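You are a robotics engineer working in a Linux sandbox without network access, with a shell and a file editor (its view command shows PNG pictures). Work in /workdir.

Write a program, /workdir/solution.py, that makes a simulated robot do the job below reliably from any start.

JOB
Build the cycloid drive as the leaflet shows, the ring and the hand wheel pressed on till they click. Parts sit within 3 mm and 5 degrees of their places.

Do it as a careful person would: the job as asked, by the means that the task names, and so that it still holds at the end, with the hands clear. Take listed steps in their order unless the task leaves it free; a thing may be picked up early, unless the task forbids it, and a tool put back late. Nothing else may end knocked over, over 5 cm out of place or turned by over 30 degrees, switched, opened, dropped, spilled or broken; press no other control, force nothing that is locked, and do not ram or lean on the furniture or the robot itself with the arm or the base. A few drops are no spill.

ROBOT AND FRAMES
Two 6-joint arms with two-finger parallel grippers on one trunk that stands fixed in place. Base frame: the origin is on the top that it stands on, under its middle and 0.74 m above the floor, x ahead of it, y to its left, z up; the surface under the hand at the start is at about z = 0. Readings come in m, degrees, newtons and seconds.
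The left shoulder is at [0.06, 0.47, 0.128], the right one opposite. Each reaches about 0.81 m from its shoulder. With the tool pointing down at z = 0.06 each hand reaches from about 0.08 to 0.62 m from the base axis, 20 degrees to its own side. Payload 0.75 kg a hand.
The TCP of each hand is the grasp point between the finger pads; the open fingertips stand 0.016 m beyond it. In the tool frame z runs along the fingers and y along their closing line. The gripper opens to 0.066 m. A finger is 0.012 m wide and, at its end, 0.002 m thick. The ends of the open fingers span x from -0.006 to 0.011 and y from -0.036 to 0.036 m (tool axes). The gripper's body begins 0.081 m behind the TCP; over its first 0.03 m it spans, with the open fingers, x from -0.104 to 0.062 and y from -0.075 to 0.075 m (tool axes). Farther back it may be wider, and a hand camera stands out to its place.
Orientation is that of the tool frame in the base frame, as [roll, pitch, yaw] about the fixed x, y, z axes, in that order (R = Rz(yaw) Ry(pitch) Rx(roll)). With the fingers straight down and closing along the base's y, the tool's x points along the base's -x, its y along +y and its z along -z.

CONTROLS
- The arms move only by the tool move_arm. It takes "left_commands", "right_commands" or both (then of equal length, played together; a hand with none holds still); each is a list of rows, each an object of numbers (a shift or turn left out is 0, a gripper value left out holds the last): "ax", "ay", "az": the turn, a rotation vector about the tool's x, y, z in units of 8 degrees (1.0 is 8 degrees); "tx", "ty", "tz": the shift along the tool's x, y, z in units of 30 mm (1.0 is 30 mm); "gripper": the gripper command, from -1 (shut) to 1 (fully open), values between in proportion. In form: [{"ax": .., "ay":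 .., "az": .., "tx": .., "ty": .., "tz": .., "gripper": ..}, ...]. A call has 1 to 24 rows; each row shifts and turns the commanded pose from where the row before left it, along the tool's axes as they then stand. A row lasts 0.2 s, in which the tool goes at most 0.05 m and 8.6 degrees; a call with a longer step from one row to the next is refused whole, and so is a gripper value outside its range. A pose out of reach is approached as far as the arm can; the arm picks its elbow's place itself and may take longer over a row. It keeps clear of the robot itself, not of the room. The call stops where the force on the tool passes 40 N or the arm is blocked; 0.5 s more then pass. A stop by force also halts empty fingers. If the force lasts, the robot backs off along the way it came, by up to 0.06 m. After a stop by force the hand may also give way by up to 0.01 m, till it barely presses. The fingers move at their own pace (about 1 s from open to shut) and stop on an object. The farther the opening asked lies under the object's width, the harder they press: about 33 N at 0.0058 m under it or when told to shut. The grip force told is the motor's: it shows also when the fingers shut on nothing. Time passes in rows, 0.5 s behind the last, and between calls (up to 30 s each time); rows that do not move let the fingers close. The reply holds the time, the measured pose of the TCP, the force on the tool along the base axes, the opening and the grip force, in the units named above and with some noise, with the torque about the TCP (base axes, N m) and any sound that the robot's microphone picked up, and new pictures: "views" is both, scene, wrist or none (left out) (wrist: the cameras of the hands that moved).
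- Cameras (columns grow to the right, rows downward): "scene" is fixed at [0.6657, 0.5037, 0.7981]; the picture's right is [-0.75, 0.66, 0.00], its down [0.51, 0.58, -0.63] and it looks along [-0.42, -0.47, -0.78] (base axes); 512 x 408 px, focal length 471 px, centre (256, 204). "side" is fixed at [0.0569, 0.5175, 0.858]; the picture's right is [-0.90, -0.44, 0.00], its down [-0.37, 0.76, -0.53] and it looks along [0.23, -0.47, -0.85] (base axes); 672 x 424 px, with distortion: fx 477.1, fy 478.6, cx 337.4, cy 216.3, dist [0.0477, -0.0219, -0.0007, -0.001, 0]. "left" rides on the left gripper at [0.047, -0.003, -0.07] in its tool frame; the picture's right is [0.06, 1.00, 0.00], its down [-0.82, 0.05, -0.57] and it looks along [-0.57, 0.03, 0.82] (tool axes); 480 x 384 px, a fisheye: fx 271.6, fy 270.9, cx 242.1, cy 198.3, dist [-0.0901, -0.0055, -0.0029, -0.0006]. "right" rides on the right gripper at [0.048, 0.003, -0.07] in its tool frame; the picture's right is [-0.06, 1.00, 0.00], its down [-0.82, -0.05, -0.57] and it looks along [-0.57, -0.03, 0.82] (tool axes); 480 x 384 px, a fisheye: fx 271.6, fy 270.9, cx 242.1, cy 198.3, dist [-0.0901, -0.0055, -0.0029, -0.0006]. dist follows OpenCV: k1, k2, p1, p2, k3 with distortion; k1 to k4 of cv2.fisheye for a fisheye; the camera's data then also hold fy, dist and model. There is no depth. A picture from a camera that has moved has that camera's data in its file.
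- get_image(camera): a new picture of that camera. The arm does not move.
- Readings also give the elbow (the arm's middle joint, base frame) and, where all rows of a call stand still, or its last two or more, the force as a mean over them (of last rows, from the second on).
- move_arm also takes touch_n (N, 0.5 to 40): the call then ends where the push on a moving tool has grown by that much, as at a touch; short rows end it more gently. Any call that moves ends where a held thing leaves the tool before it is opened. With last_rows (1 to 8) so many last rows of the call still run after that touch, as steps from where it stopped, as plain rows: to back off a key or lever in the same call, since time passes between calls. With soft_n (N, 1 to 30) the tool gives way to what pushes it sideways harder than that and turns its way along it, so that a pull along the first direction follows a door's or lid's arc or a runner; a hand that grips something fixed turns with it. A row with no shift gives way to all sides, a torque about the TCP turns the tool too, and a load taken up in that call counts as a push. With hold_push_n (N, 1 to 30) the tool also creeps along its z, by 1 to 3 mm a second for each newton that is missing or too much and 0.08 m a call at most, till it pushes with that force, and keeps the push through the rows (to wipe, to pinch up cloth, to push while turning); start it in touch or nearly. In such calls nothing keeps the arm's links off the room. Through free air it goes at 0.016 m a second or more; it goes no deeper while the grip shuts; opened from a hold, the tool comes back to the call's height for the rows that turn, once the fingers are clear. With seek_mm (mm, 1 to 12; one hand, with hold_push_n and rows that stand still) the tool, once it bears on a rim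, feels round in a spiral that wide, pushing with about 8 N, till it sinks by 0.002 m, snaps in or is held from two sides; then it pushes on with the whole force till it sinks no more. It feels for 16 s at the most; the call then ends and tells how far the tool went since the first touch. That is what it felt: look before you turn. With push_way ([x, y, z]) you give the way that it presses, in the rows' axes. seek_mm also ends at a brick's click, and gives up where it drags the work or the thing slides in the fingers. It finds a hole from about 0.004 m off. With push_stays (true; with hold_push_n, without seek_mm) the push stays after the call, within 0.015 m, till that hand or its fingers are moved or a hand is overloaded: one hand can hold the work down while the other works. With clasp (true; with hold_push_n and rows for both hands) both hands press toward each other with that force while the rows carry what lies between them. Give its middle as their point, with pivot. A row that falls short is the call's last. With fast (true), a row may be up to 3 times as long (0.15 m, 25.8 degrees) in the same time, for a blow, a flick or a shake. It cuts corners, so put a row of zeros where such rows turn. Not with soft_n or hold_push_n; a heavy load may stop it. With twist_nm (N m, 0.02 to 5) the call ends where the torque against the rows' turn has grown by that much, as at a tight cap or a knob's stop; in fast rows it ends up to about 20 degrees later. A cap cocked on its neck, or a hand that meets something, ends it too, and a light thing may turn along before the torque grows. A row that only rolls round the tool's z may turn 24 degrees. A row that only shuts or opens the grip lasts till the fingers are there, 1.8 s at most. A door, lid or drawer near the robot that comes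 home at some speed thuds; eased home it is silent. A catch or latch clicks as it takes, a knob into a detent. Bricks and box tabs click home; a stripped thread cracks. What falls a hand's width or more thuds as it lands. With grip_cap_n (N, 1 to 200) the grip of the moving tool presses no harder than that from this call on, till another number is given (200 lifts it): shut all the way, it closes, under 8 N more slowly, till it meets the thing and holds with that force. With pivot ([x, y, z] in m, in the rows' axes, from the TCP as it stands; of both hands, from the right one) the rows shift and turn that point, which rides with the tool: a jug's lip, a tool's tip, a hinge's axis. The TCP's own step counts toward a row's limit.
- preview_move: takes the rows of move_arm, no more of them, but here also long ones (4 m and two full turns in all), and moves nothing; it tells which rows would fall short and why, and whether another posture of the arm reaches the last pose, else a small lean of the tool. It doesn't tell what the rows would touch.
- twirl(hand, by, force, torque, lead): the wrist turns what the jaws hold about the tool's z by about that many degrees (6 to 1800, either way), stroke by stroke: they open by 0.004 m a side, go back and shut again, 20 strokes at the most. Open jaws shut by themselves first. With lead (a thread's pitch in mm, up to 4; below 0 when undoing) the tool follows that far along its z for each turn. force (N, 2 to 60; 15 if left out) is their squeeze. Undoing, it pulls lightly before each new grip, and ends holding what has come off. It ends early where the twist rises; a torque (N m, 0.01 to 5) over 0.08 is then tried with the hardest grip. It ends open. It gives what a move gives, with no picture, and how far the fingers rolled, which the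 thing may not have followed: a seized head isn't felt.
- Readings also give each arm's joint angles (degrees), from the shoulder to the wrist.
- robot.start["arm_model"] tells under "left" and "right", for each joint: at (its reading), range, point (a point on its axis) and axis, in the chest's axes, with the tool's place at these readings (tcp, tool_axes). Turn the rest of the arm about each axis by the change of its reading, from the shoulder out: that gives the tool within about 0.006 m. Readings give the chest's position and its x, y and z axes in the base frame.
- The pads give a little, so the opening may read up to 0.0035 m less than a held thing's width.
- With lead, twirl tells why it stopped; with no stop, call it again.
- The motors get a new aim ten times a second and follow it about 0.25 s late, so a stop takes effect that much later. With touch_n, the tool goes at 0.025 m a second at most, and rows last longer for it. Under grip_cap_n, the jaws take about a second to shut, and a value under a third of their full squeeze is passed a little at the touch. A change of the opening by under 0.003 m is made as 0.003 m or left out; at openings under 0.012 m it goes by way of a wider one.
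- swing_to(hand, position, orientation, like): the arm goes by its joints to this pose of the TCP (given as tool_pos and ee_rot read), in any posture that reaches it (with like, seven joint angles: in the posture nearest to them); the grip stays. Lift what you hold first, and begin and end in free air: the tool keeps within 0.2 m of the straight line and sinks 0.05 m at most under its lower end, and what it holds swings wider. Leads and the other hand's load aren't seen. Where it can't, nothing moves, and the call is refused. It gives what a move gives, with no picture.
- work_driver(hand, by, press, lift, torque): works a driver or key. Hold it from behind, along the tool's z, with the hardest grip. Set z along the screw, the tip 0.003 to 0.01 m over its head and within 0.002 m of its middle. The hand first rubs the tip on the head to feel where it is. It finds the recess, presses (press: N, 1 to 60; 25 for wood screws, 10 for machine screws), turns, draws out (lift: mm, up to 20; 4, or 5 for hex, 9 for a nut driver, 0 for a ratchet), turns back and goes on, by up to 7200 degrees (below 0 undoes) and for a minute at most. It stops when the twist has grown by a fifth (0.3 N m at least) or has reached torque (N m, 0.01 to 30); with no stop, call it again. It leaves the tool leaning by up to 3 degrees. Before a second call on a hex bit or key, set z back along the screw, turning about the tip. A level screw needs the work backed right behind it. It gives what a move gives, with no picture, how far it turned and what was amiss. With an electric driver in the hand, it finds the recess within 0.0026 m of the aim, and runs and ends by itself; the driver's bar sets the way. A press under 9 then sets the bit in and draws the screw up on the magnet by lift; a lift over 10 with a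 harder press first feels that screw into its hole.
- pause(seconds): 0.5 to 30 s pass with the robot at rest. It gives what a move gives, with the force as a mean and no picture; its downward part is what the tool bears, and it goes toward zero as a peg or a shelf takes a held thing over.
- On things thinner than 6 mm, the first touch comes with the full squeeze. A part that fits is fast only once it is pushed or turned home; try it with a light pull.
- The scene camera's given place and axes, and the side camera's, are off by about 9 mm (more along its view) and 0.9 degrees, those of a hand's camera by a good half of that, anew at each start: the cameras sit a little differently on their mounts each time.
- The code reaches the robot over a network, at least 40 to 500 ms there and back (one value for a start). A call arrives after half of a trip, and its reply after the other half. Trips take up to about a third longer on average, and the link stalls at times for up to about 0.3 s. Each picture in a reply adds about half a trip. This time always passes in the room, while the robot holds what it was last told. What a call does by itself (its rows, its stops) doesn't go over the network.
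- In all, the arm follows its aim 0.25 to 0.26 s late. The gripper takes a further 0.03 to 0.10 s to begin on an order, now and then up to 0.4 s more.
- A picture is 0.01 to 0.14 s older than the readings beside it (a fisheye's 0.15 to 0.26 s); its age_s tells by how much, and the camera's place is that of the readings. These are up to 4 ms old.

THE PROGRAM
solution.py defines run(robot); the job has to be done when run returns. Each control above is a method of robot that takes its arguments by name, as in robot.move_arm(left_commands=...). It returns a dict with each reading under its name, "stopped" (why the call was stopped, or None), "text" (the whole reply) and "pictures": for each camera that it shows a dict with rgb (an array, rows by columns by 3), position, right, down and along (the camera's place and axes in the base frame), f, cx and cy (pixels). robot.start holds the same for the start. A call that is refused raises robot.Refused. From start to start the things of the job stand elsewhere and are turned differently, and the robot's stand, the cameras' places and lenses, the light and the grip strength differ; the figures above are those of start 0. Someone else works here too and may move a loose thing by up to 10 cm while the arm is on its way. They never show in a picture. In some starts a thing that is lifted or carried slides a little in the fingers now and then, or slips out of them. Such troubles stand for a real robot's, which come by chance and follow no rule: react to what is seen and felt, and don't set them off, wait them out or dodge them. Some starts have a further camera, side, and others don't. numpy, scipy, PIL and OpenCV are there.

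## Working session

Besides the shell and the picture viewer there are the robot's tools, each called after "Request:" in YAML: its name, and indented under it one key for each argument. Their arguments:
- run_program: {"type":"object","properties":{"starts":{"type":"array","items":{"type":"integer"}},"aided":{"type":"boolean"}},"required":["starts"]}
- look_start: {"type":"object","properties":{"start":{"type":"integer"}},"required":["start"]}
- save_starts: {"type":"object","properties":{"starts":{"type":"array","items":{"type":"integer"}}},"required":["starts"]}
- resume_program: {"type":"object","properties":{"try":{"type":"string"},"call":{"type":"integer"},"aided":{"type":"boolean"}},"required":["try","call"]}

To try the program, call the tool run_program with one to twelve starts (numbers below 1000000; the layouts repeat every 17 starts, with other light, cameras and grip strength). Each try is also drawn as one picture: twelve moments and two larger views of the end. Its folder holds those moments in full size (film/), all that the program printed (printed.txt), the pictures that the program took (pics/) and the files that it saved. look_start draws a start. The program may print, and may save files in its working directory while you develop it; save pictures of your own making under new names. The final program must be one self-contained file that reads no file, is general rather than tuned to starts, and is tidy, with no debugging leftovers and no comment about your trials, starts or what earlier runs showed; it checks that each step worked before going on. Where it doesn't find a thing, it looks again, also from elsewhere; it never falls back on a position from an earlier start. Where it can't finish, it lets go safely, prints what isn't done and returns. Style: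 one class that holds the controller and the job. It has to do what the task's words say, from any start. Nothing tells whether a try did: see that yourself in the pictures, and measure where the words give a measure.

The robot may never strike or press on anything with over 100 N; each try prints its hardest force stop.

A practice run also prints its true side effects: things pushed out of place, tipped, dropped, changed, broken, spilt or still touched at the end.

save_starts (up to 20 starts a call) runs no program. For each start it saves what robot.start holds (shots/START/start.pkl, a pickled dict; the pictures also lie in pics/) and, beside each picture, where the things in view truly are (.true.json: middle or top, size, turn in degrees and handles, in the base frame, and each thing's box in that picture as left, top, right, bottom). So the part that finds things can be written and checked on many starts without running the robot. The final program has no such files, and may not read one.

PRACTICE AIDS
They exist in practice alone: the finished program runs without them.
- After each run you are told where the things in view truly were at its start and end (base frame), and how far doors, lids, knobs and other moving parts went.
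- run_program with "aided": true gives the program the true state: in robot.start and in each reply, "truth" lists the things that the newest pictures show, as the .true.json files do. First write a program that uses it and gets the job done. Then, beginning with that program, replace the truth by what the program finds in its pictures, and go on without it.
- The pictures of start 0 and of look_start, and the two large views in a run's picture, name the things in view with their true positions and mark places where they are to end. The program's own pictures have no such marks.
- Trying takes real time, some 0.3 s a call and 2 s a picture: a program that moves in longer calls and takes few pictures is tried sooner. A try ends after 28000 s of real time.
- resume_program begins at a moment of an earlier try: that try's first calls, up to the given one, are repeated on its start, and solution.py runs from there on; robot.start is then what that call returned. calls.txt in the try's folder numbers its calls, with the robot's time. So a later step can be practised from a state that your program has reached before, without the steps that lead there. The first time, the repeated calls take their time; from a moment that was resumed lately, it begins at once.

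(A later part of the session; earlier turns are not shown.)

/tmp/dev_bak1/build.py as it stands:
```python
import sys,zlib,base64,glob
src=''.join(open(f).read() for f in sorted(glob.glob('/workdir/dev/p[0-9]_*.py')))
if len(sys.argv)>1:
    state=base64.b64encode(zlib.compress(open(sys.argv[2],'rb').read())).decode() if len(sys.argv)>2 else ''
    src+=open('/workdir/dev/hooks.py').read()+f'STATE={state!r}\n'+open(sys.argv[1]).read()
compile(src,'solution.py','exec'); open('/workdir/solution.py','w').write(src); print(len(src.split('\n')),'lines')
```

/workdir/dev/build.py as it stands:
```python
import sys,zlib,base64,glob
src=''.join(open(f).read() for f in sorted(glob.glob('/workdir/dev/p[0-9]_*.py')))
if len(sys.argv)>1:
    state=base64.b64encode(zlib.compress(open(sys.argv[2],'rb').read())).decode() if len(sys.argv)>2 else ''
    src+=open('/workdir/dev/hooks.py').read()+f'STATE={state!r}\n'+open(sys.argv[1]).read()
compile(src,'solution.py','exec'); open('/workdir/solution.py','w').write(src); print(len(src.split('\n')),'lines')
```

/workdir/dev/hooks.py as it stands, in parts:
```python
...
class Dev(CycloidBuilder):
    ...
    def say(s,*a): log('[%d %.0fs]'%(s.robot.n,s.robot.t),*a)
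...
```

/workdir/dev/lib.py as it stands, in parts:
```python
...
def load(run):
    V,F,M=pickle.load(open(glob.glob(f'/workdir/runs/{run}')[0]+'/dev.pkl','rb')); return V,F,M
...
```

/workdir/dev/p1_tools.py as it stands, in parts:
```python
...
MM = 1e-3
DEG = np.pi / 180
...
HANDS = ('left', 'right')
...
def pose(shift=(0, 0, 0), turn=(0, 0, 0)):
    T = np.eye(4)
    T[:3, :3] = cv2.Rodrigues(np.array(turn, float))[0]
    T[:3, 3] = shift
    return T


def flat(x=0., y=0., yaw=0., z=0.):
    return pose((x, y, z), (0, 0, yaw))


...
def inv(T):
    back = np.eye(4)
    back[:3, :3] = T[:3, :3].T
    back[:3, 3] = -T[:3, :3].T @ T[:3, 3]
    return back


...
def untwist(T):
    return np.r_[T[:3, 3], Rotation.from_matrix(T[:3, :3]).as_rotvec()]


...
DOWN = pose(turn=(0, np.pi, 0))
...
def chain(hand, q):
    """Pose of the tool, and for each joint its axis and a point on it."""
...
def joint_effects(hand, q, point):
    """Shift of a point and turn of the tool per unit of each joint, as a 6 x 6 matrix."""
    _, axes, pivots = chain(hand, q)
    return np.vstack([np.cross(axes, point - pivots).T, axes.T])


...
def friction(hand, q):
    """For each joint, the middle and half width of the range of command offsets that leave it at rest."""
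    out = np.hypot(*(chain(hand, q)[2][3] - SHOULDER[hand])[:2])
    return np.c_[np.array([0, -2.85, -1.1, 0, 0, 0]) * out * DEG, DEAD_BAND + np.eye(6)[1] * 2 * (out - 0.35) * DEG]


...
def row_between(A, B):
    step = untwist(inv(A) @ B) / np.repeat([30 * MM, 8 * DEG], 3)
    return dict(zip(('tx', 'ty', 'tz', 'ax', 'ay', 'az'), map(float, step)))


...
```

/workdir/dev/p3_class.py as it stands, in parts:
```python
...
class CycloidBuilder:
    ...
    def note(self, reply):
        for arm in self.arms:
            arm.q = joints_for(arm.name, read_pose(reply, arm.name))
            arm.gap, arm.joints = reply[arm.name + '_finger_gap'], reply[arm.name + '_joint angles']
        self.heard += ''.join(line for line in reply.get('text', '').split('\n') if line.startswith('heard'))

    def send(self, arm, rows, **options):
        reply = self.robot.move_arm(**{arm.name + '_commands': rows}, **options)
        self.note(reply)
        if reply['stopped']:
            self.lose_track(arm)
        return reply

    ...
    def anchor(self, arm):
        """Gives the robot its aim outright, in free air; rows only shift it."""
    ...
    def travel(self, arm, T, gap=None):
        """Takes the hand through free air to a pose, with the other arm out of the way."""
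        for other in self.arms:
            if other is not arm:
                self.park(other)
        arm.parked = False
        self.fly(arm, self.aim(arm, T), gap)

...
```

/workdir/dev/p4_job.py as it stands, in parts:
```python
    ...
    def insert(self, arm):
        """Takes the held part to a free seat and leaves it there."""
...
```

```bash
cd /workdir; ls runs runs/015*; tail -n 5 runs/015*/calls.txt | cut -c1-900; cat dev/lib.py; tail -n 12 runs/015*/log.txt | cut -c1-220; cat dev/survey.txt | head -50
```

```text
runs:
002_start1
003_start3
004_start1
005_start1
006_start3
007_start0
007_start13
008_start19
008_start20
008_start24
009_start0
009_start5
010_start1
010_start6
011_start1
011_start6
012_start1
013_start1
014_start1
015_start1

runs/015_start1:
calls.txt
dev.pkl
film
film.png
log.txt
pics
printed.txt
solution.py
248 462.0 s move_arm
249 463.4 s move_arm
250 465.1 s move_arm
251 467.2 s move_arm
252 471.1 s move_arm
import pickle,json,glob,sys,time
exec(open('/workdir/dev/p1_tools.py').read()+open('/workdir/dev/p2_parts.py').read())
np.set_printoptions(precision=3,suppress=True,linewidth=170)
NAMES={'drive base':'base','roller':'roller','eccentric cam':'cam','cam bearing':'bearing','lobed disc':'disc','output flange':'flange','pin ring':'ring','hand wheel':'wheel','leaflet':'leaflet'}
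def truth_of(s):
    out={}
    for f in glob.glob(f'/workdir/shots/{s%17}/pics/*.true.json'):
        for t in json.load(open(f))['things']:
            if t['name'] in NAMES: out[(NAMES[t['name']],tuple(t['centre']))]=t
    return out
def paint(v,edges=None,T=None,good=None,sc=2,im=None):
    if im is None: im=cv2.resize((255*(v.rgb[...,::-1]/255)**0.75).astype(np.uint8),None,fx=sc,fy=sc,interpolation=cv2.INTER_CUBIC)
    if edges is not None:
        for k,p in enumerate((project(v,carry(T,edges[:,:3]))+0.5)*sc-0.5): cv2.circle(im,tuple(np.round(p*16).astype(int)),13,(0,0,255) if good is None or good[k] else (255,255,0),-1,cv2.LINE_AA,4)
    return im
def crop(im,v,T,sc,size,z=0.):
    c=(project(v,carry(T,np.array([0,0,z])))*sc).astype(int); p=cv2.copyMakeBorder(im,size,size,size,size,0); c=np.clip(c,0,np.array(im.shape[1::-1]))
    return p[c[1]+size//2:c[1]+size//2+size,c[0]+size//2:c[0]+size//2+size].copy()
def sheet(ims,cols,path='/workdir/dev/g.png'):
    ims=list(ims)
    while len(ims)%cols: ims.append(np.zeros_like(ims[0]))
    cv2.imwrite(path,np.vstack([np.hstack(ims[i:i+cols]) for i in range(0,len(ims),cols)]))
def load(run):
    V,F,M=pickle.load(open(glob.glob(f'/workdir/runs/{run}')[0]+'/dev.pkl','rb')); return V,F,M
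def mkview(d):
    v=Record(**d); v.rgb=cv2.imdecode(d['rgb'],1).astype(np.float32); v.fisheye=True; v.colours=None; return v
[252 471s] NOISE now [ 1.54  0.02  4.52  0.39 -1.52  1.21] [1.48 0.22 4.14 0.34 1.22 0.89]
[252 471s] NOISE noease [ 1.21  0.04  4.37  0.35 -1.43  1.21] [1.51 0.19 3.88 0.35 1.2  0.85]
[252 471s] NOISE pre [ 1.83 -0.04  4.84  0.45 -1.69  1.31] [1.46 0.32 3.51 0.32 1.11 0.76]
[252 471s] NOISE pre1row [ 1.32  0.    4.95  0.33 -1.5   1.24] [1.59 0.22 3.67 0.4  1.25 0.89]
[252 471s] NOISE ramp [ 1.68  0.09  5.46  0.45 -1.82  1.49] [1.61 0.24 3.91 0.4  1.29 0.92]
== start 0 {'scene': ([0.67, 0.5, 0.8], (408, 512), 470.6), 'side': ([0.06, 0.52, 0.86], (424, 672), 477.1)}
  L [0.4177, 0.3079, 0.2341] [179.7, -0.5, -180.0] R [0.3383, -0.105, 0.2111] [-179.4, -0.4, 180.0] [0.0001, 0.0002, 0.1282] [0.06, 0.47, 0.0]
    cam bearing [0.435, -0.204, 0.005] [0.032, 0.032, 0.01] 92.0 0
    disc rest [0.307, -0.164, 0.005] [0.056, 0.036, 0.009] -91.0 0
    drive base [0.311, -0.031, 0.018] [0.124, 0.124, 0.036] -90.0 0
    eccentric cam [0.195, -0.019, 0.021] [0.019, 0.019, 0.042] -109.0 0
    hand wheel [0.169, -0.104, 0.009] [0.039, 0.039, 0.018] -59.0 0
    lobed disc [0.307, -0.164, 0.014] [0.073, 0.08, 0.01] -91.0 0
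    output flange [0.289, -0.262, 0.014] [0.059, 0.053, 0.027] -60.0 0
    pin ring [0.391, 0.237, 0.012] [0.108, 0.108, 0.006] -89.0 0
    ring rest [0.391, 0.237, 0.005] [0.094, 0.06, 0.009] -89.0 0
    roller [0.167, 0.177, 0.009] [0.016, 0.016, 0.018] 124.0 0
    roller [0.201, 0.416, 0.009] [0.016, 0.016, 0.018] -153.0 0
    roller [0.266, 0.173, 0.009] [0.016, 0.016, 0.018] 79.0 0
    roller [0.3, 0.369, 0.009] [0.016, 0.016, 0.018] 10.0 0
    roller [0.372, 0.067, 0.009] [0.016, 0.016, 0.018] 159.0 0
    roller [0.407, -0.006, 0.009] [0.016, 0.016, 0.018] -19.0 0
    roller [0.516, 0.262, 0.009] [0.016, 0.016, 0.018] 80.0 0
== start 1 {'scene': ([-0.33, 0.39, 0.84], (408, 512), 445.2), 'side': ([-0.22, -0.19, 1.35], (424, 672), 563.1)}
  L [0.2897, 0.3021, 0.3208] [179.7, -0.3, 180.0] R [0.289, -0.0195, 0.2111] [-179.3, -0.5, -179.9] [-0.0001, -0.0002, 0.1279] [0.06, 0.47, 0.0]
    cam bearing [0.115, 0.064, 0.005] [0.032, 0.032, 0.01] -158.0 0
    disc rest [0.224, -0.196, 0.005] [0.056, 0.036, 0.009] -108.0 0
    drive base [0.278, -0.018, 0.018] [0.124, 0.124, 0.036] 51.0 0
    eccentric cam [0.355, -0.241, 0.021] [0.019, 0.019, 0.042] 163.0 0
    hand wheel [0.147, -0.014, 0.009] [0.039, 0.039, 0.018] 117.0 0
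    leaflet [0.488, -0.081, 0.133] [0.42, 0.193, 0.265] -90.0 0
    lobed disc [0.224, -0.196, 0.014] [0.073, 0.08, 0.01] -108.0 0
    output flange [-0.051, -0.3, 0.014] [0.059, 0.053, 0.027] 45.0 0
    pin ring [0.233, 0.194, 0.012] [0.108, 0.108, 0.006] -86.0 0
    roller [-0.025, 0.327, 0.009] [0.016, 0.016, 0.018] -63.0 0
    roller [0.04, 0.304, 0.009] [0.016, 0.016, 0.018] 176.0 0
    roller [0.081, -0.118, 0.009] [0.016, 0.016, 0.018] -47.0 0
    roller [0.109, -0.188, 0.009] [0.016, 0.016, 0.018] 3.0 0
    roller [0.122, 0.142, 0.009] [0.016, 0.016, 0.018] -126.0 0
    roller [0.257, 0.309, 0.009] [0.016, 0.016, 0.018] -53.0 0
    roller [0.347, 0.108, 0.009] [0.016, 0.016, 0.018] -60.0 0
== start 2 {'scene': ([-0.37, 0.56, 0.62], (408, 512), 529.5), 'side': ([-0.1, -0.08, 1.07], (424, 672), 570.0)}
  L [0.3603, 0.2132, 0.2132] [179.5, -0.5, 180.0] R [0.2693, -0.1078, 0.2708] [-179.4, -0.4, 180.0] [0.0001, 0.0, 0.128] [0.06, 0.47, 0.0]
    cam bearing [0.341, -0.289, 0.005] [0.032, 0.032, 0.01] 69.0 0
    disc rest [0.359, -0.167, 0.005] [0.056, 0.036, 0.009] -59.0 0
    drive base [0.378, -0.01, 0.018] [0.124, 0.124, 0.036] -36.0 0
    eccentric cam [0.225, -0.021, 0.021] [0.019, 0.019, 0.042] -43.0 0
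    hand wheel [0.428, -0.384, 0.009] [0.039, 0.039, 0.018] -154.0 0
    lobed disc [0.359, -0.167, 0.014] [0.073, 0.08, 0.01] -59.0 0
    output flange [0.244, -0.305, 0.014] [0.059, 0.053, 0.027] -85.0 0
    pin ring [0.338, 0.172, 0.012] [0.108, 0.108, 0.006] -71.0 0
    ring rest [0.338, 0.172, 0.005] [0.094, 0.06, 0.009] -71.0 0
    roller [0.103, 0.001, 0.009] [0.016, 0.016, 0.018] 142.0 0
    roller [0.168, -0.119, 0.009] [0.016, 0.016, 0.018] -37.0 0
    roller [0.175, 0.131, 0.009] [0.016, 0.016, 0.018] 127.0 0
```

```bash
cd /workdir; cat > /tmp/dr.py <<'E'
import sys; sys.path.insert(0,'dev')
from lib import *
V,F,M=load('015*')
for i,(n,h,q0,g,q1,lead,free,f,t) in enumerate(M):
    if i%6 in(0,1) or i<14:
        e=(chain(h,q1)[0]-chain(h,g)[0])[:3,3]*1e3
        r=untwist(chain(h,q1)[0]@inv(chain(h,g)[0]))[3:]/DEG
        print(n,h[0],'ask %.1f'%((chain(h,g)[0]-chain(h,q0)[0])[2,3]*1e3),e.round(1),r.round(2),'bias',(lead[:,0]/DEG).round(2),'band',(lead[:,1]/DEG).round(2))
E
python3 /tmp/dr.py; head -20 runs/015*/log.txt | cut -c1-200
```

```text
3 l ask -100.9 [-1.8 -1.2 -0.9] [-0.2  0.  -0.1] bias [ 0.   -0.68 -0.26  0.    0.    0.  ] band [0.2  0.78 0.4  0.13 0.2  0.2 ]
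4 r ask -82.0 [0.1 1.3 1.8] [ 0.23 -0.22 -0.05] bias [ 0.   -1.44 -0.56  0.    0.    0.  ] band [0.2  1.31 0.4  0.13 0.2  0.2 ]
5 r ask 6.2 [0.7 1.3 1.5] [ 0.23 -0.22 -0.05] bias [-0.   -1.44 -0.54  0.   -0.   -0.  ] band [0.2  1.31 0.42 0.13 0.2  0.2 ]
6 r ask -17.5 [-0.1  0.9 -2.2] [-0.05  0.09 -0.05] bias [-0.   -1.48 -0.44  0.   -0.   -0.01] band [0.2  1.35 0.32 0.13 0.2  0.21]
7 r ask 18.2 [0.5 0.2 2.1] [ 0.23 -0.21  0.25] bias [-0.   -1.59 -0.42  0.    0.   -0.01] band [0.2  1.23 0.34 0.13 0.19 0.21]
8 r ask -18.1 [-0.8 -0.3  1.3] [-0.01  0.22 -0.15] bias [-0.   -1.56 -0.41  0.01  0.   -0.  ] band [0.2  1.2  0.32 0.13 0.19 0.2 ]
9 r ask 14.7 [-0.1 -0.7  1.3] [ 0.05 -0.09  0.15] bias [-0.   -1.54 -0.4   0.   -0.01 -0.01] band [0.2  1.22 0.34 0.12 0.21 0.19]
10 r ask -17.3 [-0.4 -0.5  1.3] [ 0.   -0.   -0.15] bias [-0.   -1.5  -0.42  0.   -0.01 -0.  ] band [0.2  1.18 0.36 0.12 0.21 0.19]
11 r ask 14.7 [-0.   0.4  3.2] [ 0.49 -0.07  0.05] bias [-0.   -1.46 -0.42  0.   -0.02 -0.01] band [0.2  1.21 0.35 0.12 0.21 0.18]
12 r ask -19.2 [ 0.7  0.  -0.7] [-0.    0.    0.05] bias [-0.   -1.41 -0.42  0.   -0.01 -0.01] band [0.2  1.16 0.35 0.12 0.22 0.17]
13 r ask 16.7 [-0.7 -0.   1.7] [-0.05  0.09  0.05] bias [-0.   -1.43 -0.42  0.   -0.01 -0.  ] band [0.2  1.14 0.35 0.12 0.21 0.18]
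14 r ask -17.7 [ 0.4  0.3 -1.3] [-0.05  0.09  0.05] bias [-0.01 -1.42 -0.4   0.   -0.03  0.  ] band [0.2  1.14 0.33 0.12 0.2  0.18]
15 r ask 15.3 [-0.1 -0.2 -1. ] [-0.36  0.03  0.05] bias [-0.   -1.45 -0.39  0.   -0.02  0.  ] band [0.2  1.11 0.33 0.12 0.2  0.18]
16 r ask -5.0 [ 0.5  0.5 -0.4] [0.18 0.1  0.05] bias [-0.01 -1.48 -0.37  0.   -0.04  0.  ] band [0.19 1.15 0.32 0.12 0.18 0.18]
25 r ask 12.9 [ 0.4 -0.4 -0.4] [-0.22 -0.01 -0.05] bias [-0.01 -1.45 -0.35 -0.01 -0.05 -0.01] band [0.18 1.1  0.37 0.12 0.2  0.18]
26 r ask -5.6 [ 0.5 -0.2 -1.6] [-0.18 -0.1  -0.05] bias [-0.   -1.46 -0.34 -0.01 -0.06 -0.01] band [0.18 1.11 0.36 0.12 0.19 0.19]
35 r ask 16.3 [-0.7 -2.1  0.7] [-0.04 -0.14 -0.05] bias [-0.01 -1.42 -0.42 -0.   -0.03 -0.  ] band [0.18 1.16 0.32 0.11 0.17 0.17]
36 r ask -6.7 [-0.9 -0.5  2.4] [-0.    0.   -0.05] bias [-0.01 -1.36 -0.46 -0.   -0.02 -0.01] band [0.18 1.11 0.36 0.11 0.18 0.16]
46 r ask 12.4 [-0.   0.8 -0. ] [-0.14  0.04  0.05] bias [ 0.01 -1.37 -0.38 -0.   -0.07 -0.01] band [0.19 1.07 0.4  0.11 0.21 0.17]
47 r ask -6.0 [0.1 0.6 0.8] [-0.05  0.09  0.05] bias [ 0.   -1.4  -0.35 -0.   -0.08 -0.01] band [0.18 1.1  0.38 0.11 0.2  0.17]
55 r ask 11.6 [ 0.1 -0.6  1.9] [-0.1   0.18  0.05] bias [ 0.01 -1.43 -0.32 -0.01 -0.12 -0.01] band [0.18 1.18 0.38 0.11 0.2  0.18]
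56 r ask -7.9 [-0.  -1.6 -0.4] [-0.18  0.13  0.05] bias [ 0.01 -1.43 -0.32 -0.01 -0.12 -0.01] band [0.18 1.18 0.36 0.1  0.19 0.18]
66 r ask 13.2 [0.5 0.2 1.2] [0.04 0.14 0.05] bias [ 0.02 -1.42 -0.32 -0.02 -0.12  0.01] band [0.19 1.18 0.29 0.1  0.17 0.2 ]
67 r ask -7.2 [ 0.2 -0.1  0.1] [0.04 0.14 0.05] bias [ 0.02 -1.43 -0.32 -0.02 -0.12  0.01] band [0.18 1.2  0.27 0.1  0.16 0.2 ]
76 r ask 7.5 [-0.6  0.7  1.5] [0.04 0.14 0.05] bias [ 0.02 -1.44 -0.32 -0.02 -0.12  0.02] band [0.18 1.21 0.28 0.11 0.17 0.19]
77 r ask -7.5 [-0.  -0.4  0.8] [-0.18 -0.1   0.05] bias [ 0.02 -1.46 -0.32 -0.02 -0.12  0.02] band [0.18 1.22 0.25 0.1  0.15 0.19]
86 r ask 10.9 [0.6 1.5 4.5] [ 0.18 -0.13  0.05] bias [ 0.02 -1.41 -0.32 -0.02 -0.12  0.02] band [0.17 1.22 0.27 0.09 0.16 0.19]
87 r ask -10.5 [0.5 1.5 5.1] [ 0.36 -0.03  0.05] bias [ 0.02 -1.43 -0.32 -0.01 -0.12  0.02] band [0.17 1.23 0.21 0.09 0.14 0.19]
97 r ask 8.1 [0.1 1.9 4.3] [ 0.27 -0.08  0.05] bias [ 0.02 -1.46 -0.32 -0.02 -0.12  0.03] band [0.17 1.27 0.21 0.1  0.14 0.2 ]
98 r ask -10.3 [0.5 1.4 4. ] [ 0.37 -0.25  0.05] bias [ 0.02 -1.48 -0.32 -0.02 -0.12  0.03] band [0.17 1.29 0.16 0.1  0.12 0.2 ]
106 r ask 5.1 [-0.8 -0.7  3.3] [-0.04 -0.14  0.05] bias [ 0.02 -1.52 -0.32 -0.02 -0.12  0.04] band [0.17 1.21 0.19 0.09 0.13 0.2 ]
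107 r ask -9.3 [ 0.7 -0.4  4.7] [-0.    0.    0.05] bias [ 0.01 -1.48 -0.32 -0.02 -0.12  0.04] band [0.18 1.18 0.19 0.09 0.11 0.2 ]
117 r ask 5.4 [0.  0.3 1.5] [-0.32  0.17  0.05] bias [ 0.01 -1.53 -0.32 -0.01 -0.12  0.04] band [0.17 1.21 0.26 0.09 0.14 0.19]
118 r ask -7.5 [0.8 1.8 5.4] [ 0.14 -0.04  0.05] bias [ 0.01 -1.57 -0.32 -0.01 -0.12  0.05] band [0.17 1.25 0.31 0.09 0.11 0.19]
127 r ask 6.0 [-0.4  1.5  5.7] [0.04 0.14 0.05] bias [ 0.01 -1.69 -0.32 -0.01 -0.12  0.05] band [0.17 1.29 0.58 0.09 0.11 0.19]
128 r ask -11.7 [-0.1  1.2  7. ] [ 0.27 -0.08  0.05] bias [ 0.   -1.72 -0.32 -0.02 -0.12  0.05] band [0.17 1.32 0.58 0.09 0.08 0.19]
137 r ask 2.3 [-0.3  0.4  6.9] [-0.18 -0.1  -0.05] bias [-0.   -1.74 -0.32 -0.01 -0.12  0.04] band [0.18 1.34 0.64 0.09 0.11 0.2 ]
138 r ask -12.9 [-0.4  1.2  6.5] [ 0.14 -0.04 -0.05] bias [-0.01 -1.75 -0.32 -0.01 -0.12  0.03] band [0.18 1.35 0.64 0.1  0.08 0.2 ]
148 r ask 2.2 [0.8 0.8 4.8] [ 0.09  0.05 -0.05] bias [-0.02 -1.77 -0.32 -0.01 -0.12  0.01] band [0.19 1.26 0.64 0.1  0.11 0.23]
149 r ask -10.8 [-0.7  1.1  8.6] [ 0.41 -0.12 -0.05] bias [-0.02 -1.79 -0.32 -0.01 -0.12  0.01] band [0.19 1.28 0.64 0.1  0.15 0.23]
157 r ask 0.4 [0.1 1.  7.9] [ 0.23 -0.22 -0.05] bias [-0.03 -1.83 -0.32 -0.01 -0.12 -0.  ] band [0.2  1.18 0.64 0.1  0.22 0.24]
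158 r ask -13.9 [0.5 0.7 6.8] [-0.04 -0.14 -0.05] bias [-0.03 -1.82 -0.32 -0.01 -0.12 -0.01] band [0.2  1.16 0.64 0.1  0.26 0.25]
168 r ask -0.2 [-0.3  0.5  5.9] [-0.4  -0.1   0.05] bias [-0.05 -1.85 -0.32 -0.01 -0.12 -0.02] band [0.19 1.17 0.64 0.09 0.27 0.25]
169 r ask -11.9 [-0.2  2.1 10.6] [ 0.41 -0.12 -0.05] bias [-0.06 -1.89 -0.32 -0.   -0.12 -0.02] band [0.19 1.21 0.64 0.1  0.2  0.26]
178 r ask -2.9 [1.  1.9 7.8] [ 0.18  0.1  -0.05] bias [-0.07 -1.97 -0.32  0.   -0.12 -0.03] band [0.18 1.29 0.64 0.09 0.32 0.25]
179 r ask -13.8 [ 1.1  2.9 11.7] [ 0.68 -0.2  -0.05] bias [-0.06 -2.01 -0.32 -0.   -0.12 -0.03] band [0.18 1.33 0.64 0.09 0.32 0.25]
188 r ask -7.1 [ 0.8  2.7 11.8] [ 0.59 -0.25  0.05] bias [-0.06 -2.04 -0.32  0.   -0.12 -0.03] band [0.18 1.28 0.64 0.1  0.32 0.24]
189 r ask -17.8 [1.  2.7 9.1] [ 0.27 -0.08  0.05] bias [-0.06 -2.04 -0.32  0.   -0.12 -0.03] band [0.18 1.29 0.64 0.1  0.32 0.24]
199 r ask -9.6 [ 2.5  1.8 14.3] [ 0.59 -0.25 -0.15] bias [-0.07 -2.04 -0.32  0.   -0.12 -0.04] band [0.18 1.32 0.64 0.1  0.32 0.22]
200 r ask -20.3 [ 2.5  3.1 12.1] [ 0.32 -0.17 -0.05] bias [-0.06 -2.04 -0.32  0.   -0.12 -0.04] band [0.18 1.32 0.64 0.1  0.32 0.22]
208 r ask -8.0 [ 2.5  2.3 16. ] [ 0.69 -0.42 -0.05] bias [-0.06 -2.04 -0.32  0.01 -0.12 -0.05] band [0.18 1.32 0.64 0.1  0.32 0.22]
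209 r ask -22.0 [ 1.6  4.3 12. ] [ 0.27 -0.08 -0.05] bias [-0.06 -2.04 -0.32  0.01 -0.12 -0.04] band [0.18 1.31 0.64 0.1  0.32 0.22]
219 r ask -8.5 [ 3.6  3.8 14.1] [ 0.42 -0.34 -0.05] bias [-0.06 -2.04 -0.32  0.01 -0.12 -0.05] band [0.18 1.24 0.64 0.11 0.32 0.22]
220 r ask -20.1 [ 1.6  3.  14.2] [ 0.54 -0.16 -0.05] bias [-0.06 -2.04 -0.32  0.01 -0.12 -0.05] band [0.17 1.32 0.64 0.11 0.32 0.22]
229 r ask -11.5 [ 1.6  3.9 14.6] [ 0.68 -0.2  -0.05] bias [-0.06 -2.04 -0.32  0.01 -0.12 -0.05] band [0.17 1.46 0.64 0.11 0.32 0.23]
230 r ask -20.6 [ 2.2  4.3 16.4] [ 0.91 -0.41 -0.04] bias [-0.05 -2.04 -0.32  0.01 -0.12 -0.05] band [0.17 1.49 0.64 0.11 0.32 0.23]
239 r ask -12.1 [ 1.5  3.8 16.9] [ 0.73 -0.29 -0.05] bias [-0.05 -2.04 -0.32  0.02 -0.12 -0.06] band [0.17 1.58 0.64 0.12 0.32 0.22]
240 r ask -22.9 [ 2.  4. 18.] [ 0.82 -0.46  0.06] bias [-0.05 -2.04 -0.32  0.01 -0.12 -0.06] band [0.17 1.6  0.64 0.12 0.32 0.22]
250 r ask -14.6 [ 2.4  3.5 20.3] [ 0.92 -0.64 -0.04] bias [-0.05 -2.04 -0.32  0.02 -0.12 -0.06] band [0.17 1.74 0.64 0.12 0.32 0.22]
251 r ask -26.3 [1.4 3.6 9.4] [-0.37  0.25  0.05] bias [-0.05 -2.04 -0.32  0.02 -0.12 -0.06] band [0.17 1.73 0.64 0.12 0.32 0.22]
[252 471s] NOISE now [ 1.54  0.02  4.52  0.39 -1.52  1.21] [1.48 0.22 4.14 0.34 1.22 0.89]
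[252 471s] NOISE noease [ 1.21  0.04  4.37  0.35 -1.43  1.21] [1.51 0.19 3.88 0.35 1.2  0.85]
[252 471s] NOISE pre [ 1.83 -0.04  4.84  0.45 -1.69  1.31] [1.46 0.32 3.51 0.32 1.11 0.76]
[252 471s] NOISE pre1row [ 1.32  0.    4.95  0.33 -1.5   1.24] [1.59 0.22 3.67 0.4  1.25 0.89]
[252 471s] NOISE ramp [ 1.68  0.09  5.46  0.45 -1.82  1.49] [1.61 0.24 3.91 0.4  1.29 0.92]
```

```bash
cd /workdir; grep NOISE runs/014*/log.txt | cut -c1-200; cat > dev/e7.py <<'E'
def experiment(d):
    arm=d.arms[1]; R=d.robot
    for a in d.arms: d.anchor(a)
    T=flat(0.27,-0.01,0.5,0.13)@DOWN; d.travel(arm,T)
    eul=Rotation.from_matrix(T[:3,:3]).as_euler('xyz',degrees=True).tolist()
    def home():
        t=R.t; d.note(R.swing_to(hand='right',position=T[:3,3].tolist(),orientation=eul,like=list(arm.joints))); return R.t-t
    def probe():
        E=[]
        for i in range(3):
            d.send(arm,[{'tz':-1.},{'tz':0.},{'tz':0.},{'tz':0.},{'tz':0.5},{'tz':0.3},{'tz':0.2},{'tz':0.},{'tz':0.}])
            E.append(untwist(inv(T)@chain('right',arm.q)[0])/np.repeat([MM,DEG],3))
        return np.mean(E,0),np.std(E,0)[:3]
    r=R.preview_move(right_commands=[{'tx':-20.}])
    tests={
     'none':lambda:None,
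     'tiny rows':lambda:[d.send(arm,[{'tz':1e-3*(-1)**k} for k in range(24)]) for i in range(6)],
     'tiny calls':lambda:[d.send(arm,[{'tz':1e-3*(-1)**i}]) for i in range(40)],
     'zero calls':lambda:[d.send(arm,[{'tz':0.}]) for i in range(40)],
     'updown rows':lambda:[d.send(arm,[{'tz':-0.6*(-1)**k} for k in range(24)]) for i in range(6)],
     'updown calls':lambda:[d.send(arm,[{'tz':-0.6*(-1)**i}]) for i in range(40)],
     'turn rows':lambda:[d.send(arm,[{'ay':0.3*(-1)**k} for k in range(24)]) for i in range(6)],
     'both rows':lambda:[d.send(arm,[row_between(*(np.eye(4),pose((0,0,-0.02),(0,2.5*DEG,0)))[::(-1)**k]) for k in range(24)]) for i in range(6)],
    }
    for name,f in tests.items():
        dt=home(); t=R.t; f(); d.say('DRIFT',name,'swing %.1f test %.0f'%(dt,R.t-t),*probe())
E
python3 dev/build.py dev/e7.py
```

```text
[47 1248s] NOISE 0.005 [-0.05  0.34 -1.67] [0.39 0.8  1.82]
[68 1300s] NOISE 0.0007 [-0.21  0.81 -1.88] [0.24 0.61 1.74]
[89 1334s] NOISE 0.005 [-0.33  0.58 -1.93] [0.32 0.49 1.02]
[113 1390s] NOISE 0.0007 [-0.13  0.06 -1.11] [0.42 0.38 1.45]
[121 1397s] NOISE tiny 1 0.0001 [0.01 0.03 0.08 0.04 0.07 0.02]
[129 1438s] NOISE tiny 22 0.0001 [0.02 0.06 0.09 0.05 0.08 0.03]
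[137 1446s] NOISE tiny 1 0.01 [0.01 0.05 0.09 0.01 0.08 0.03]
[145 1487s] NOISE tiny 22 0.01 [0.01 0.03 0.08 0.02 0.06 0.01]
[153 1528s] NOISE tiny 22 0.0 [0.   0.01 0.01 0.   0.01 0.01]
1529 lines
```

Request:
run_program:
  starts: [1]
  aided: true

```text
start 1: the program ran to its end; ended at 322 s after 181 calls; force stops 0; side effects: none; picture: runs/016_start1/film.png
truly, at the start (base frame, m): drive base middle [0.278, -0.018, 0.018], turned 51.0 degrees; roller middle [0.109, -0.188, 0.009], turned 3.0 degrees; roller middle [0.347, 0.108, 0.009], turned -60.0 degrees; roller middle [0.081, -0.118, 0.009], turned -47.0 degrees; roller middle [0.257, 0.309, 0.009], turned -53.0 degrees; roller middle [0.122, 0.142, 0.009], turned -126.0 degrees; roller middle [0.04, 0.304, 0.009], turned 176.0 degrees; roller middle [-0.025, 0.327, 0.009], turned -63.0 degrees; eccentric cam middle [0.355, -0.241, 0.021], turned 163.0 degrees; cam bearing middle [0.115, 0.064, 0.005], turned -158.0 degrees; lobed disc middle [0.224, -0.196, 0.014], turned -108.0 degrees; output flange middle [-0.051, -0.3, 0.014], turned 45.0 degrees; pin ring middle [0.233, 0.194, 0.012], turned -86.0 degrees; hand wheel middle [0.147, -0.014, 0.009], turned 117.0 degrees; leaflet middle [0.488, -0.081, 0.133], turned -90.0 degrees; disc rest middle [0.224, -0.196, 0.005], turned -108.0 degrees
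truly, at the end (base frame, m): drive base middle [0.278, -0.018, 0.018], turned 51.0 degrees; roller middle [0.109, -0.188, 0.009], turned 3.0 degrees; roller middle [0.347, 0.108, 0.009], turned -60.0 degrees; roller middle [0.081, -0.118, 0.009], turned -47.0 degrees; roller middle [0.257, 0.309, 0.009], turned -53.0 degrees; roller middle [0.122, 0.142, 0.009], turned -126.0 degrees; roller middle [0.04, 0.304, 0.009], turned 176.0 degrees; roller middle [-0.025, 0.327, 0.009], turned -63.0 degrees; eccentric cam middle [0.355, -0.241, 0.021], turned 163.0 degrees; cam bearing middle [0.115, 0.064, 0.005], turned -158.0 degrees; lobed disc middle [0.224, -0.196, 0.014], turned -108.0 degrees; output flange middle [-0.051, -0.3, 0.014], turned 45.0 degrees; pin ring middle [0.233, 0.194, 0.012], turned -86.0 degrees; hand wheel middle [0.147, -0.014, 0.009], turned 117.0 degrees; leaflet middle [0.488, -0.081, 0.133], turned -90.0 degrees; disc rest middle [0.224, -0.196, 0.005], turned -108.0 degrees
calls 181 t 321.8 real 286 cpu 1
```

```bash
cd /workdir; cat runs/016*/log.txt | cut -c1-260
```

```text
  TEXT 5 right hand would fall short: row 1 (row 1: the arm is stretched; short by 0.522 m and 0.0 degrees; no clear posture reaches the last pose from here)
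[9 16s] DRIFT none swing 1.2 test 0 [ 0.55  0.53  3.23  0.33  0.57 -0.05] [0.19 0.09 0.54]
[19 58s] DRIFT tiny rows swing 0.9 test 33 [ 0.16 -0.29  7.17  0.57  0.9   0.04] [0.47 0.26 1.24]
[63 104s] DRIFT tiny calls swing 1.0 test 37 [ 0.65 -0.36  9.1   0.7   1.1  -0.06] [0.51 0.36 1.77]
[107 150s] DRIFT zero calls swing 0.9 test 37 [ 0.4  -0.46  9.7   0.7   1.1  -0.06] [0.24 0.21 0.45]
[117 192s] DRIFT updown rows swing 1.0 test 33 [ 0.9  -0.04  9.73  0.67  1.07 -0.12] [0.12 0.24 0.54]
[161 238s] DRIFT updown calls swing 0.9 test 38 [ 0.82 -0.31  9.4   0.67  1.07 -0.06] [0.26 0.08 0.5 ]
[171 280s] DRIFT turn rows swing 0.9 test 34 [ 0.78 -0.94 14.2   0.96  1.63  0.13] [0.06 0.14 0.78]
[181 322s] DRIFT both rows swing 1.0 test 34 [-1.65 -1.28 15.7   0.93  1.5   0.14] [0.21 0.46 0.28]
```

```bash
cd /workdir; cat > /tmp/dr.py <<'E'
import sys; sys.path.insert(0,'dev')
from lib import *
for run in sys.argv[1:]:
  V,F,M=load(run); print(run)
  for hand in HANDS:
    rows=[]
    for m in M:
        n,h,q0,g,q1,lead,free=m[:7]
        if h==hand and free:
            way=np.sign(g-q0)*(abs(g-q0)>0.04*DEG)
            cmd=g+lead[:,0]+way*lead[:,1]; fr=friction(h,g)
            off=(q1+fr[:,0]+way*fr[:,1]-cmd)
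            e=joint_effects(h,g,chain(h,g)[0][:3,3])@(off*(way!=0))
            if way[[1,2,4]].all(): rows.append(np.r_[n,e[:3]*1e3,off/DEG])
    rows=np.array(rows)
    for k in range(0,len(rows)-8,20): print(hand[0],int(rows[k,0]),np.median(rows[k:k+20,1:],0).round(2))
E
python3 /tmp/dr.py 010_start1 011_start1 011_start6 014_start1
```

```text
010_start1
l 4 [ 1.89 -1.54  3.92  0.03 -0.45 -0.5   0.22  0.04 -0.02]
l 75 [ 1.8  -2.32  5.85 -0.03 -0.42 -0.42  0.33  0.01 -0.11]
l 176 [ 1.77 -1.57  4.53  0.   -0.41 -0.37  0.42  0.17 -0.11]
l 250 [ 2.47 -2.26  7.76  0.23 -0.63 -0.42  0.25  0.07 -0.05]
r 3 [ 0.21  1.3   6.65  0.   -1.08 -0.02 -0.07 -0.1   0.07]
r 287 [ 1.72  3.48  8.57 -0.02 -1.1  -0.4   0.07 -0.15  0.06]
r 365 [ 1.85  3.79 11.29 -0.08 -0.8  -0.94  0.02  0.32 -0.03]
r 476 [ 1.73  3.17 10.75 -0.03 -0.97 -0.71  0.02  0.35  0.04]
r 569 [ 1.49  2.63 13.44 -0.08 -1.24 -0.66  0.02  0.3  -0.05]
011_start1
011_start6
014_start1
l 2 [ 0.45 -1.28  1.22 -0.01  0.03 -0.32 -0.01 -0.03 -0.1 ]
l 61 [ 0.51 -1.1   0.3  -0.09  0.07 -0.2   0.12 -0.13 -0.16]
```

```bash
cd /workdir; grep -nE "wheel" runs/013*/log.txt | sed -E 's/  +/ /g' | cut -c1-190 | head -40; ls runs/011_start1 runs/012_start1 runs/013_start1
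```

```text
67:[37 1171s] PICK wheel left cost 0.1 [146.6 -14.9 0. ] yaw 5.7 tilt 0.0 lean 0 to [279. -19. 39.]
70:[40 1177s] fit#16 acc wheel v12 0.90/96 d [ 0.2 -0.15 0.19 -0.06 -0.07 4.78] [146.8 -15.1 0.2] yaw 4.8 tilt 0.1 TRUE [147. -14. 0.] yaw 117.0 tilt 0
74:[42 1180s] fit#17 acc wheel v13 0.92/96 d [-0.11 -0.13 0.24 0. -0.01 0.03] [146.7 -15.2 0.2] yaw 4.8 tilt 0.0 TRUE [147. -14. 0.] yaw 117.0 tilt 0
82:[47 1187s] fit#18 acc wheel v14 0.89/96 d [-0.55 -0.15 -0.11 -0.01 0.01 0.04] [146.2 -15.4 -0.1] yaw 4.8 tilt 0.0 TRUE [147. -14. 0.] yaw 117.0 tilt 0
85:[49 1190s] fit#19 held wheel v15 0.73/92 d [ 0.11 -0.07 0.08 0.02 -0.06 -0.13] [146.4 -15.4 0.1] yaw 4.7 tilt 0.0 TRUE [146. -14. 0.] yaw 117.0 tilt 0
90:[52 1197s] fit#20 held wheel v16 0.75/91 d [ 0.3 0.11 -0.18 -0.16 -0.4 -0.14] [278.8 -18.9 65.8] yaw 50.8 tilt 0.6 TRUE [279. -18. 65.] yaw 163.0 tilt 0
99:[58 1206s] fit#22 held wheel v17 0.64/91 d [ 0.13 0.04 -0.28 -0.28 -0.23 0.04] [277.7 -25.2 53.8] yaw 50.8 tilt 0.2 TRUE [277. -25. 53.] yaw 163.0 tilt 1
104:[60 1210s] lower wheel push 5: [-0.9 -1.5 -1.3] yaw -0.0 tilt 0.6 [0.1, -0.1, 1.1]
106:[61 1212s] lower wheel push 9: [-1.2 -2.1 -1.2] yaw -0.0 tilt 0.8 [-1.2, 1.9, 3.5]
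111:[64 1216s] fit#24 held wheel v18 0.68/91 d [-0.04 -0. 0.01 1.08 -0.19 0.36] [277.5 -25.5 56.7] yaw 51.3 tilt 1.0 TRUE [277. -25. 56.] yaw 163.0 tilt 1
120:[70 1226s] lower wheel push 5: [-0.4 -1.5 -1.2] yaw 0.0 tilt 0.4 [-0.7, 1.5, 1.8]
122:[71 1227s] lower wheel push 9: [-0.7 -1.8 -1.2] yaw 0.0 tilt 0.6 [0.9, -1.3, 7.9]
128:[75 1233s] fit#26 held wheel v19 0.70/91 d [-0.03 0.07 0.03 0.26 0.11 -0. ] [277.3 -24.8 54.9] yaw 51.1 tilt 0.4 TRUE [277. -25. 54.] yaw 163.0 tilt 1
132:[76 1235s] lower wheel push 5: [ 0.2 -0.4 -6.1] yaw 0.1 tilt 0.3 [-1.3, 1.3, -1.2]
134:[77 1236s] fit#28 held wheel v20 0.54/91 d [ 0.04 0.04 -0. 0.89 0.07 0.53] [277.7 -24.6 47.1] yaw 51.6 tilt 1.0 TRUE [277. -24. 47.] yaw 163.0 tilt 1
140:[79 1240s] fit#30 held wheel v21 0.53/94 d [-0.63 0.4 -0.19 -0.58 0.95 0.68] [276.8 -26.3 46.2] yaw 52.2 tilt 17.1 TRUE [278. -26. 41.] yaw 163.0 tilt 2
145:[81 1244s] fit#31 held wheel v22 0.37/95 d [ 0.7 0.22 1.78 0.76 -1.41 1.02] [278.1 -25. 41.5] yaw 52.1 tilt 0.7 TRUE [278. -25. 39.] yaw 163.0 tilt 2
149:[83 1248s] fit#32 held wheel v23 0.49/94 d [-0.24 -0.2 -1.02 0.99 0.37 -1.14] [278.9 -26.2 42.6] yaw 50.0 tilt 17.1 TRUE [278. -26. 40.] yaw 163.0 tilt 0
153:[85 1252s] fit#33 held wheel v24 0.49/95 d [ 0.11 -0.25 -0.58 0.91 0.62 -0.82] [280.2 -26.1 40.9] yaw 50.0 tilt 13.4 TRUE [278. -26. 40.] yaw 163.0 tilt 1
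159:[89 1260s] fit#35 insp wheel v25 0.42/96 d [ 0.22 0.21 0.48 0.06 -0.26 1.05] [277.5 -24.5 40.3] yaw 52.0 tilt 0.3 TRUE [277. -24. 40.] yaw 164.0 tilt 0
160:[89 1260s] INSPECT wheel None
runs/011_start1:
calls.txt
dev.pkl
film
film.png
log.txt
pics
printed.txt
solution.py
steps.pkl

runs/012_start1:
calls.txt
film
film.png
log.txt
pics
printed.txt
solution.py

runs/013_start1:
calls.txt
dev.pkl
film
film.png
log.txt
pics
printed.txt
solution.py
state_25.pkl
state_37.pkl
state_77.pkl
state_89.pkl
```

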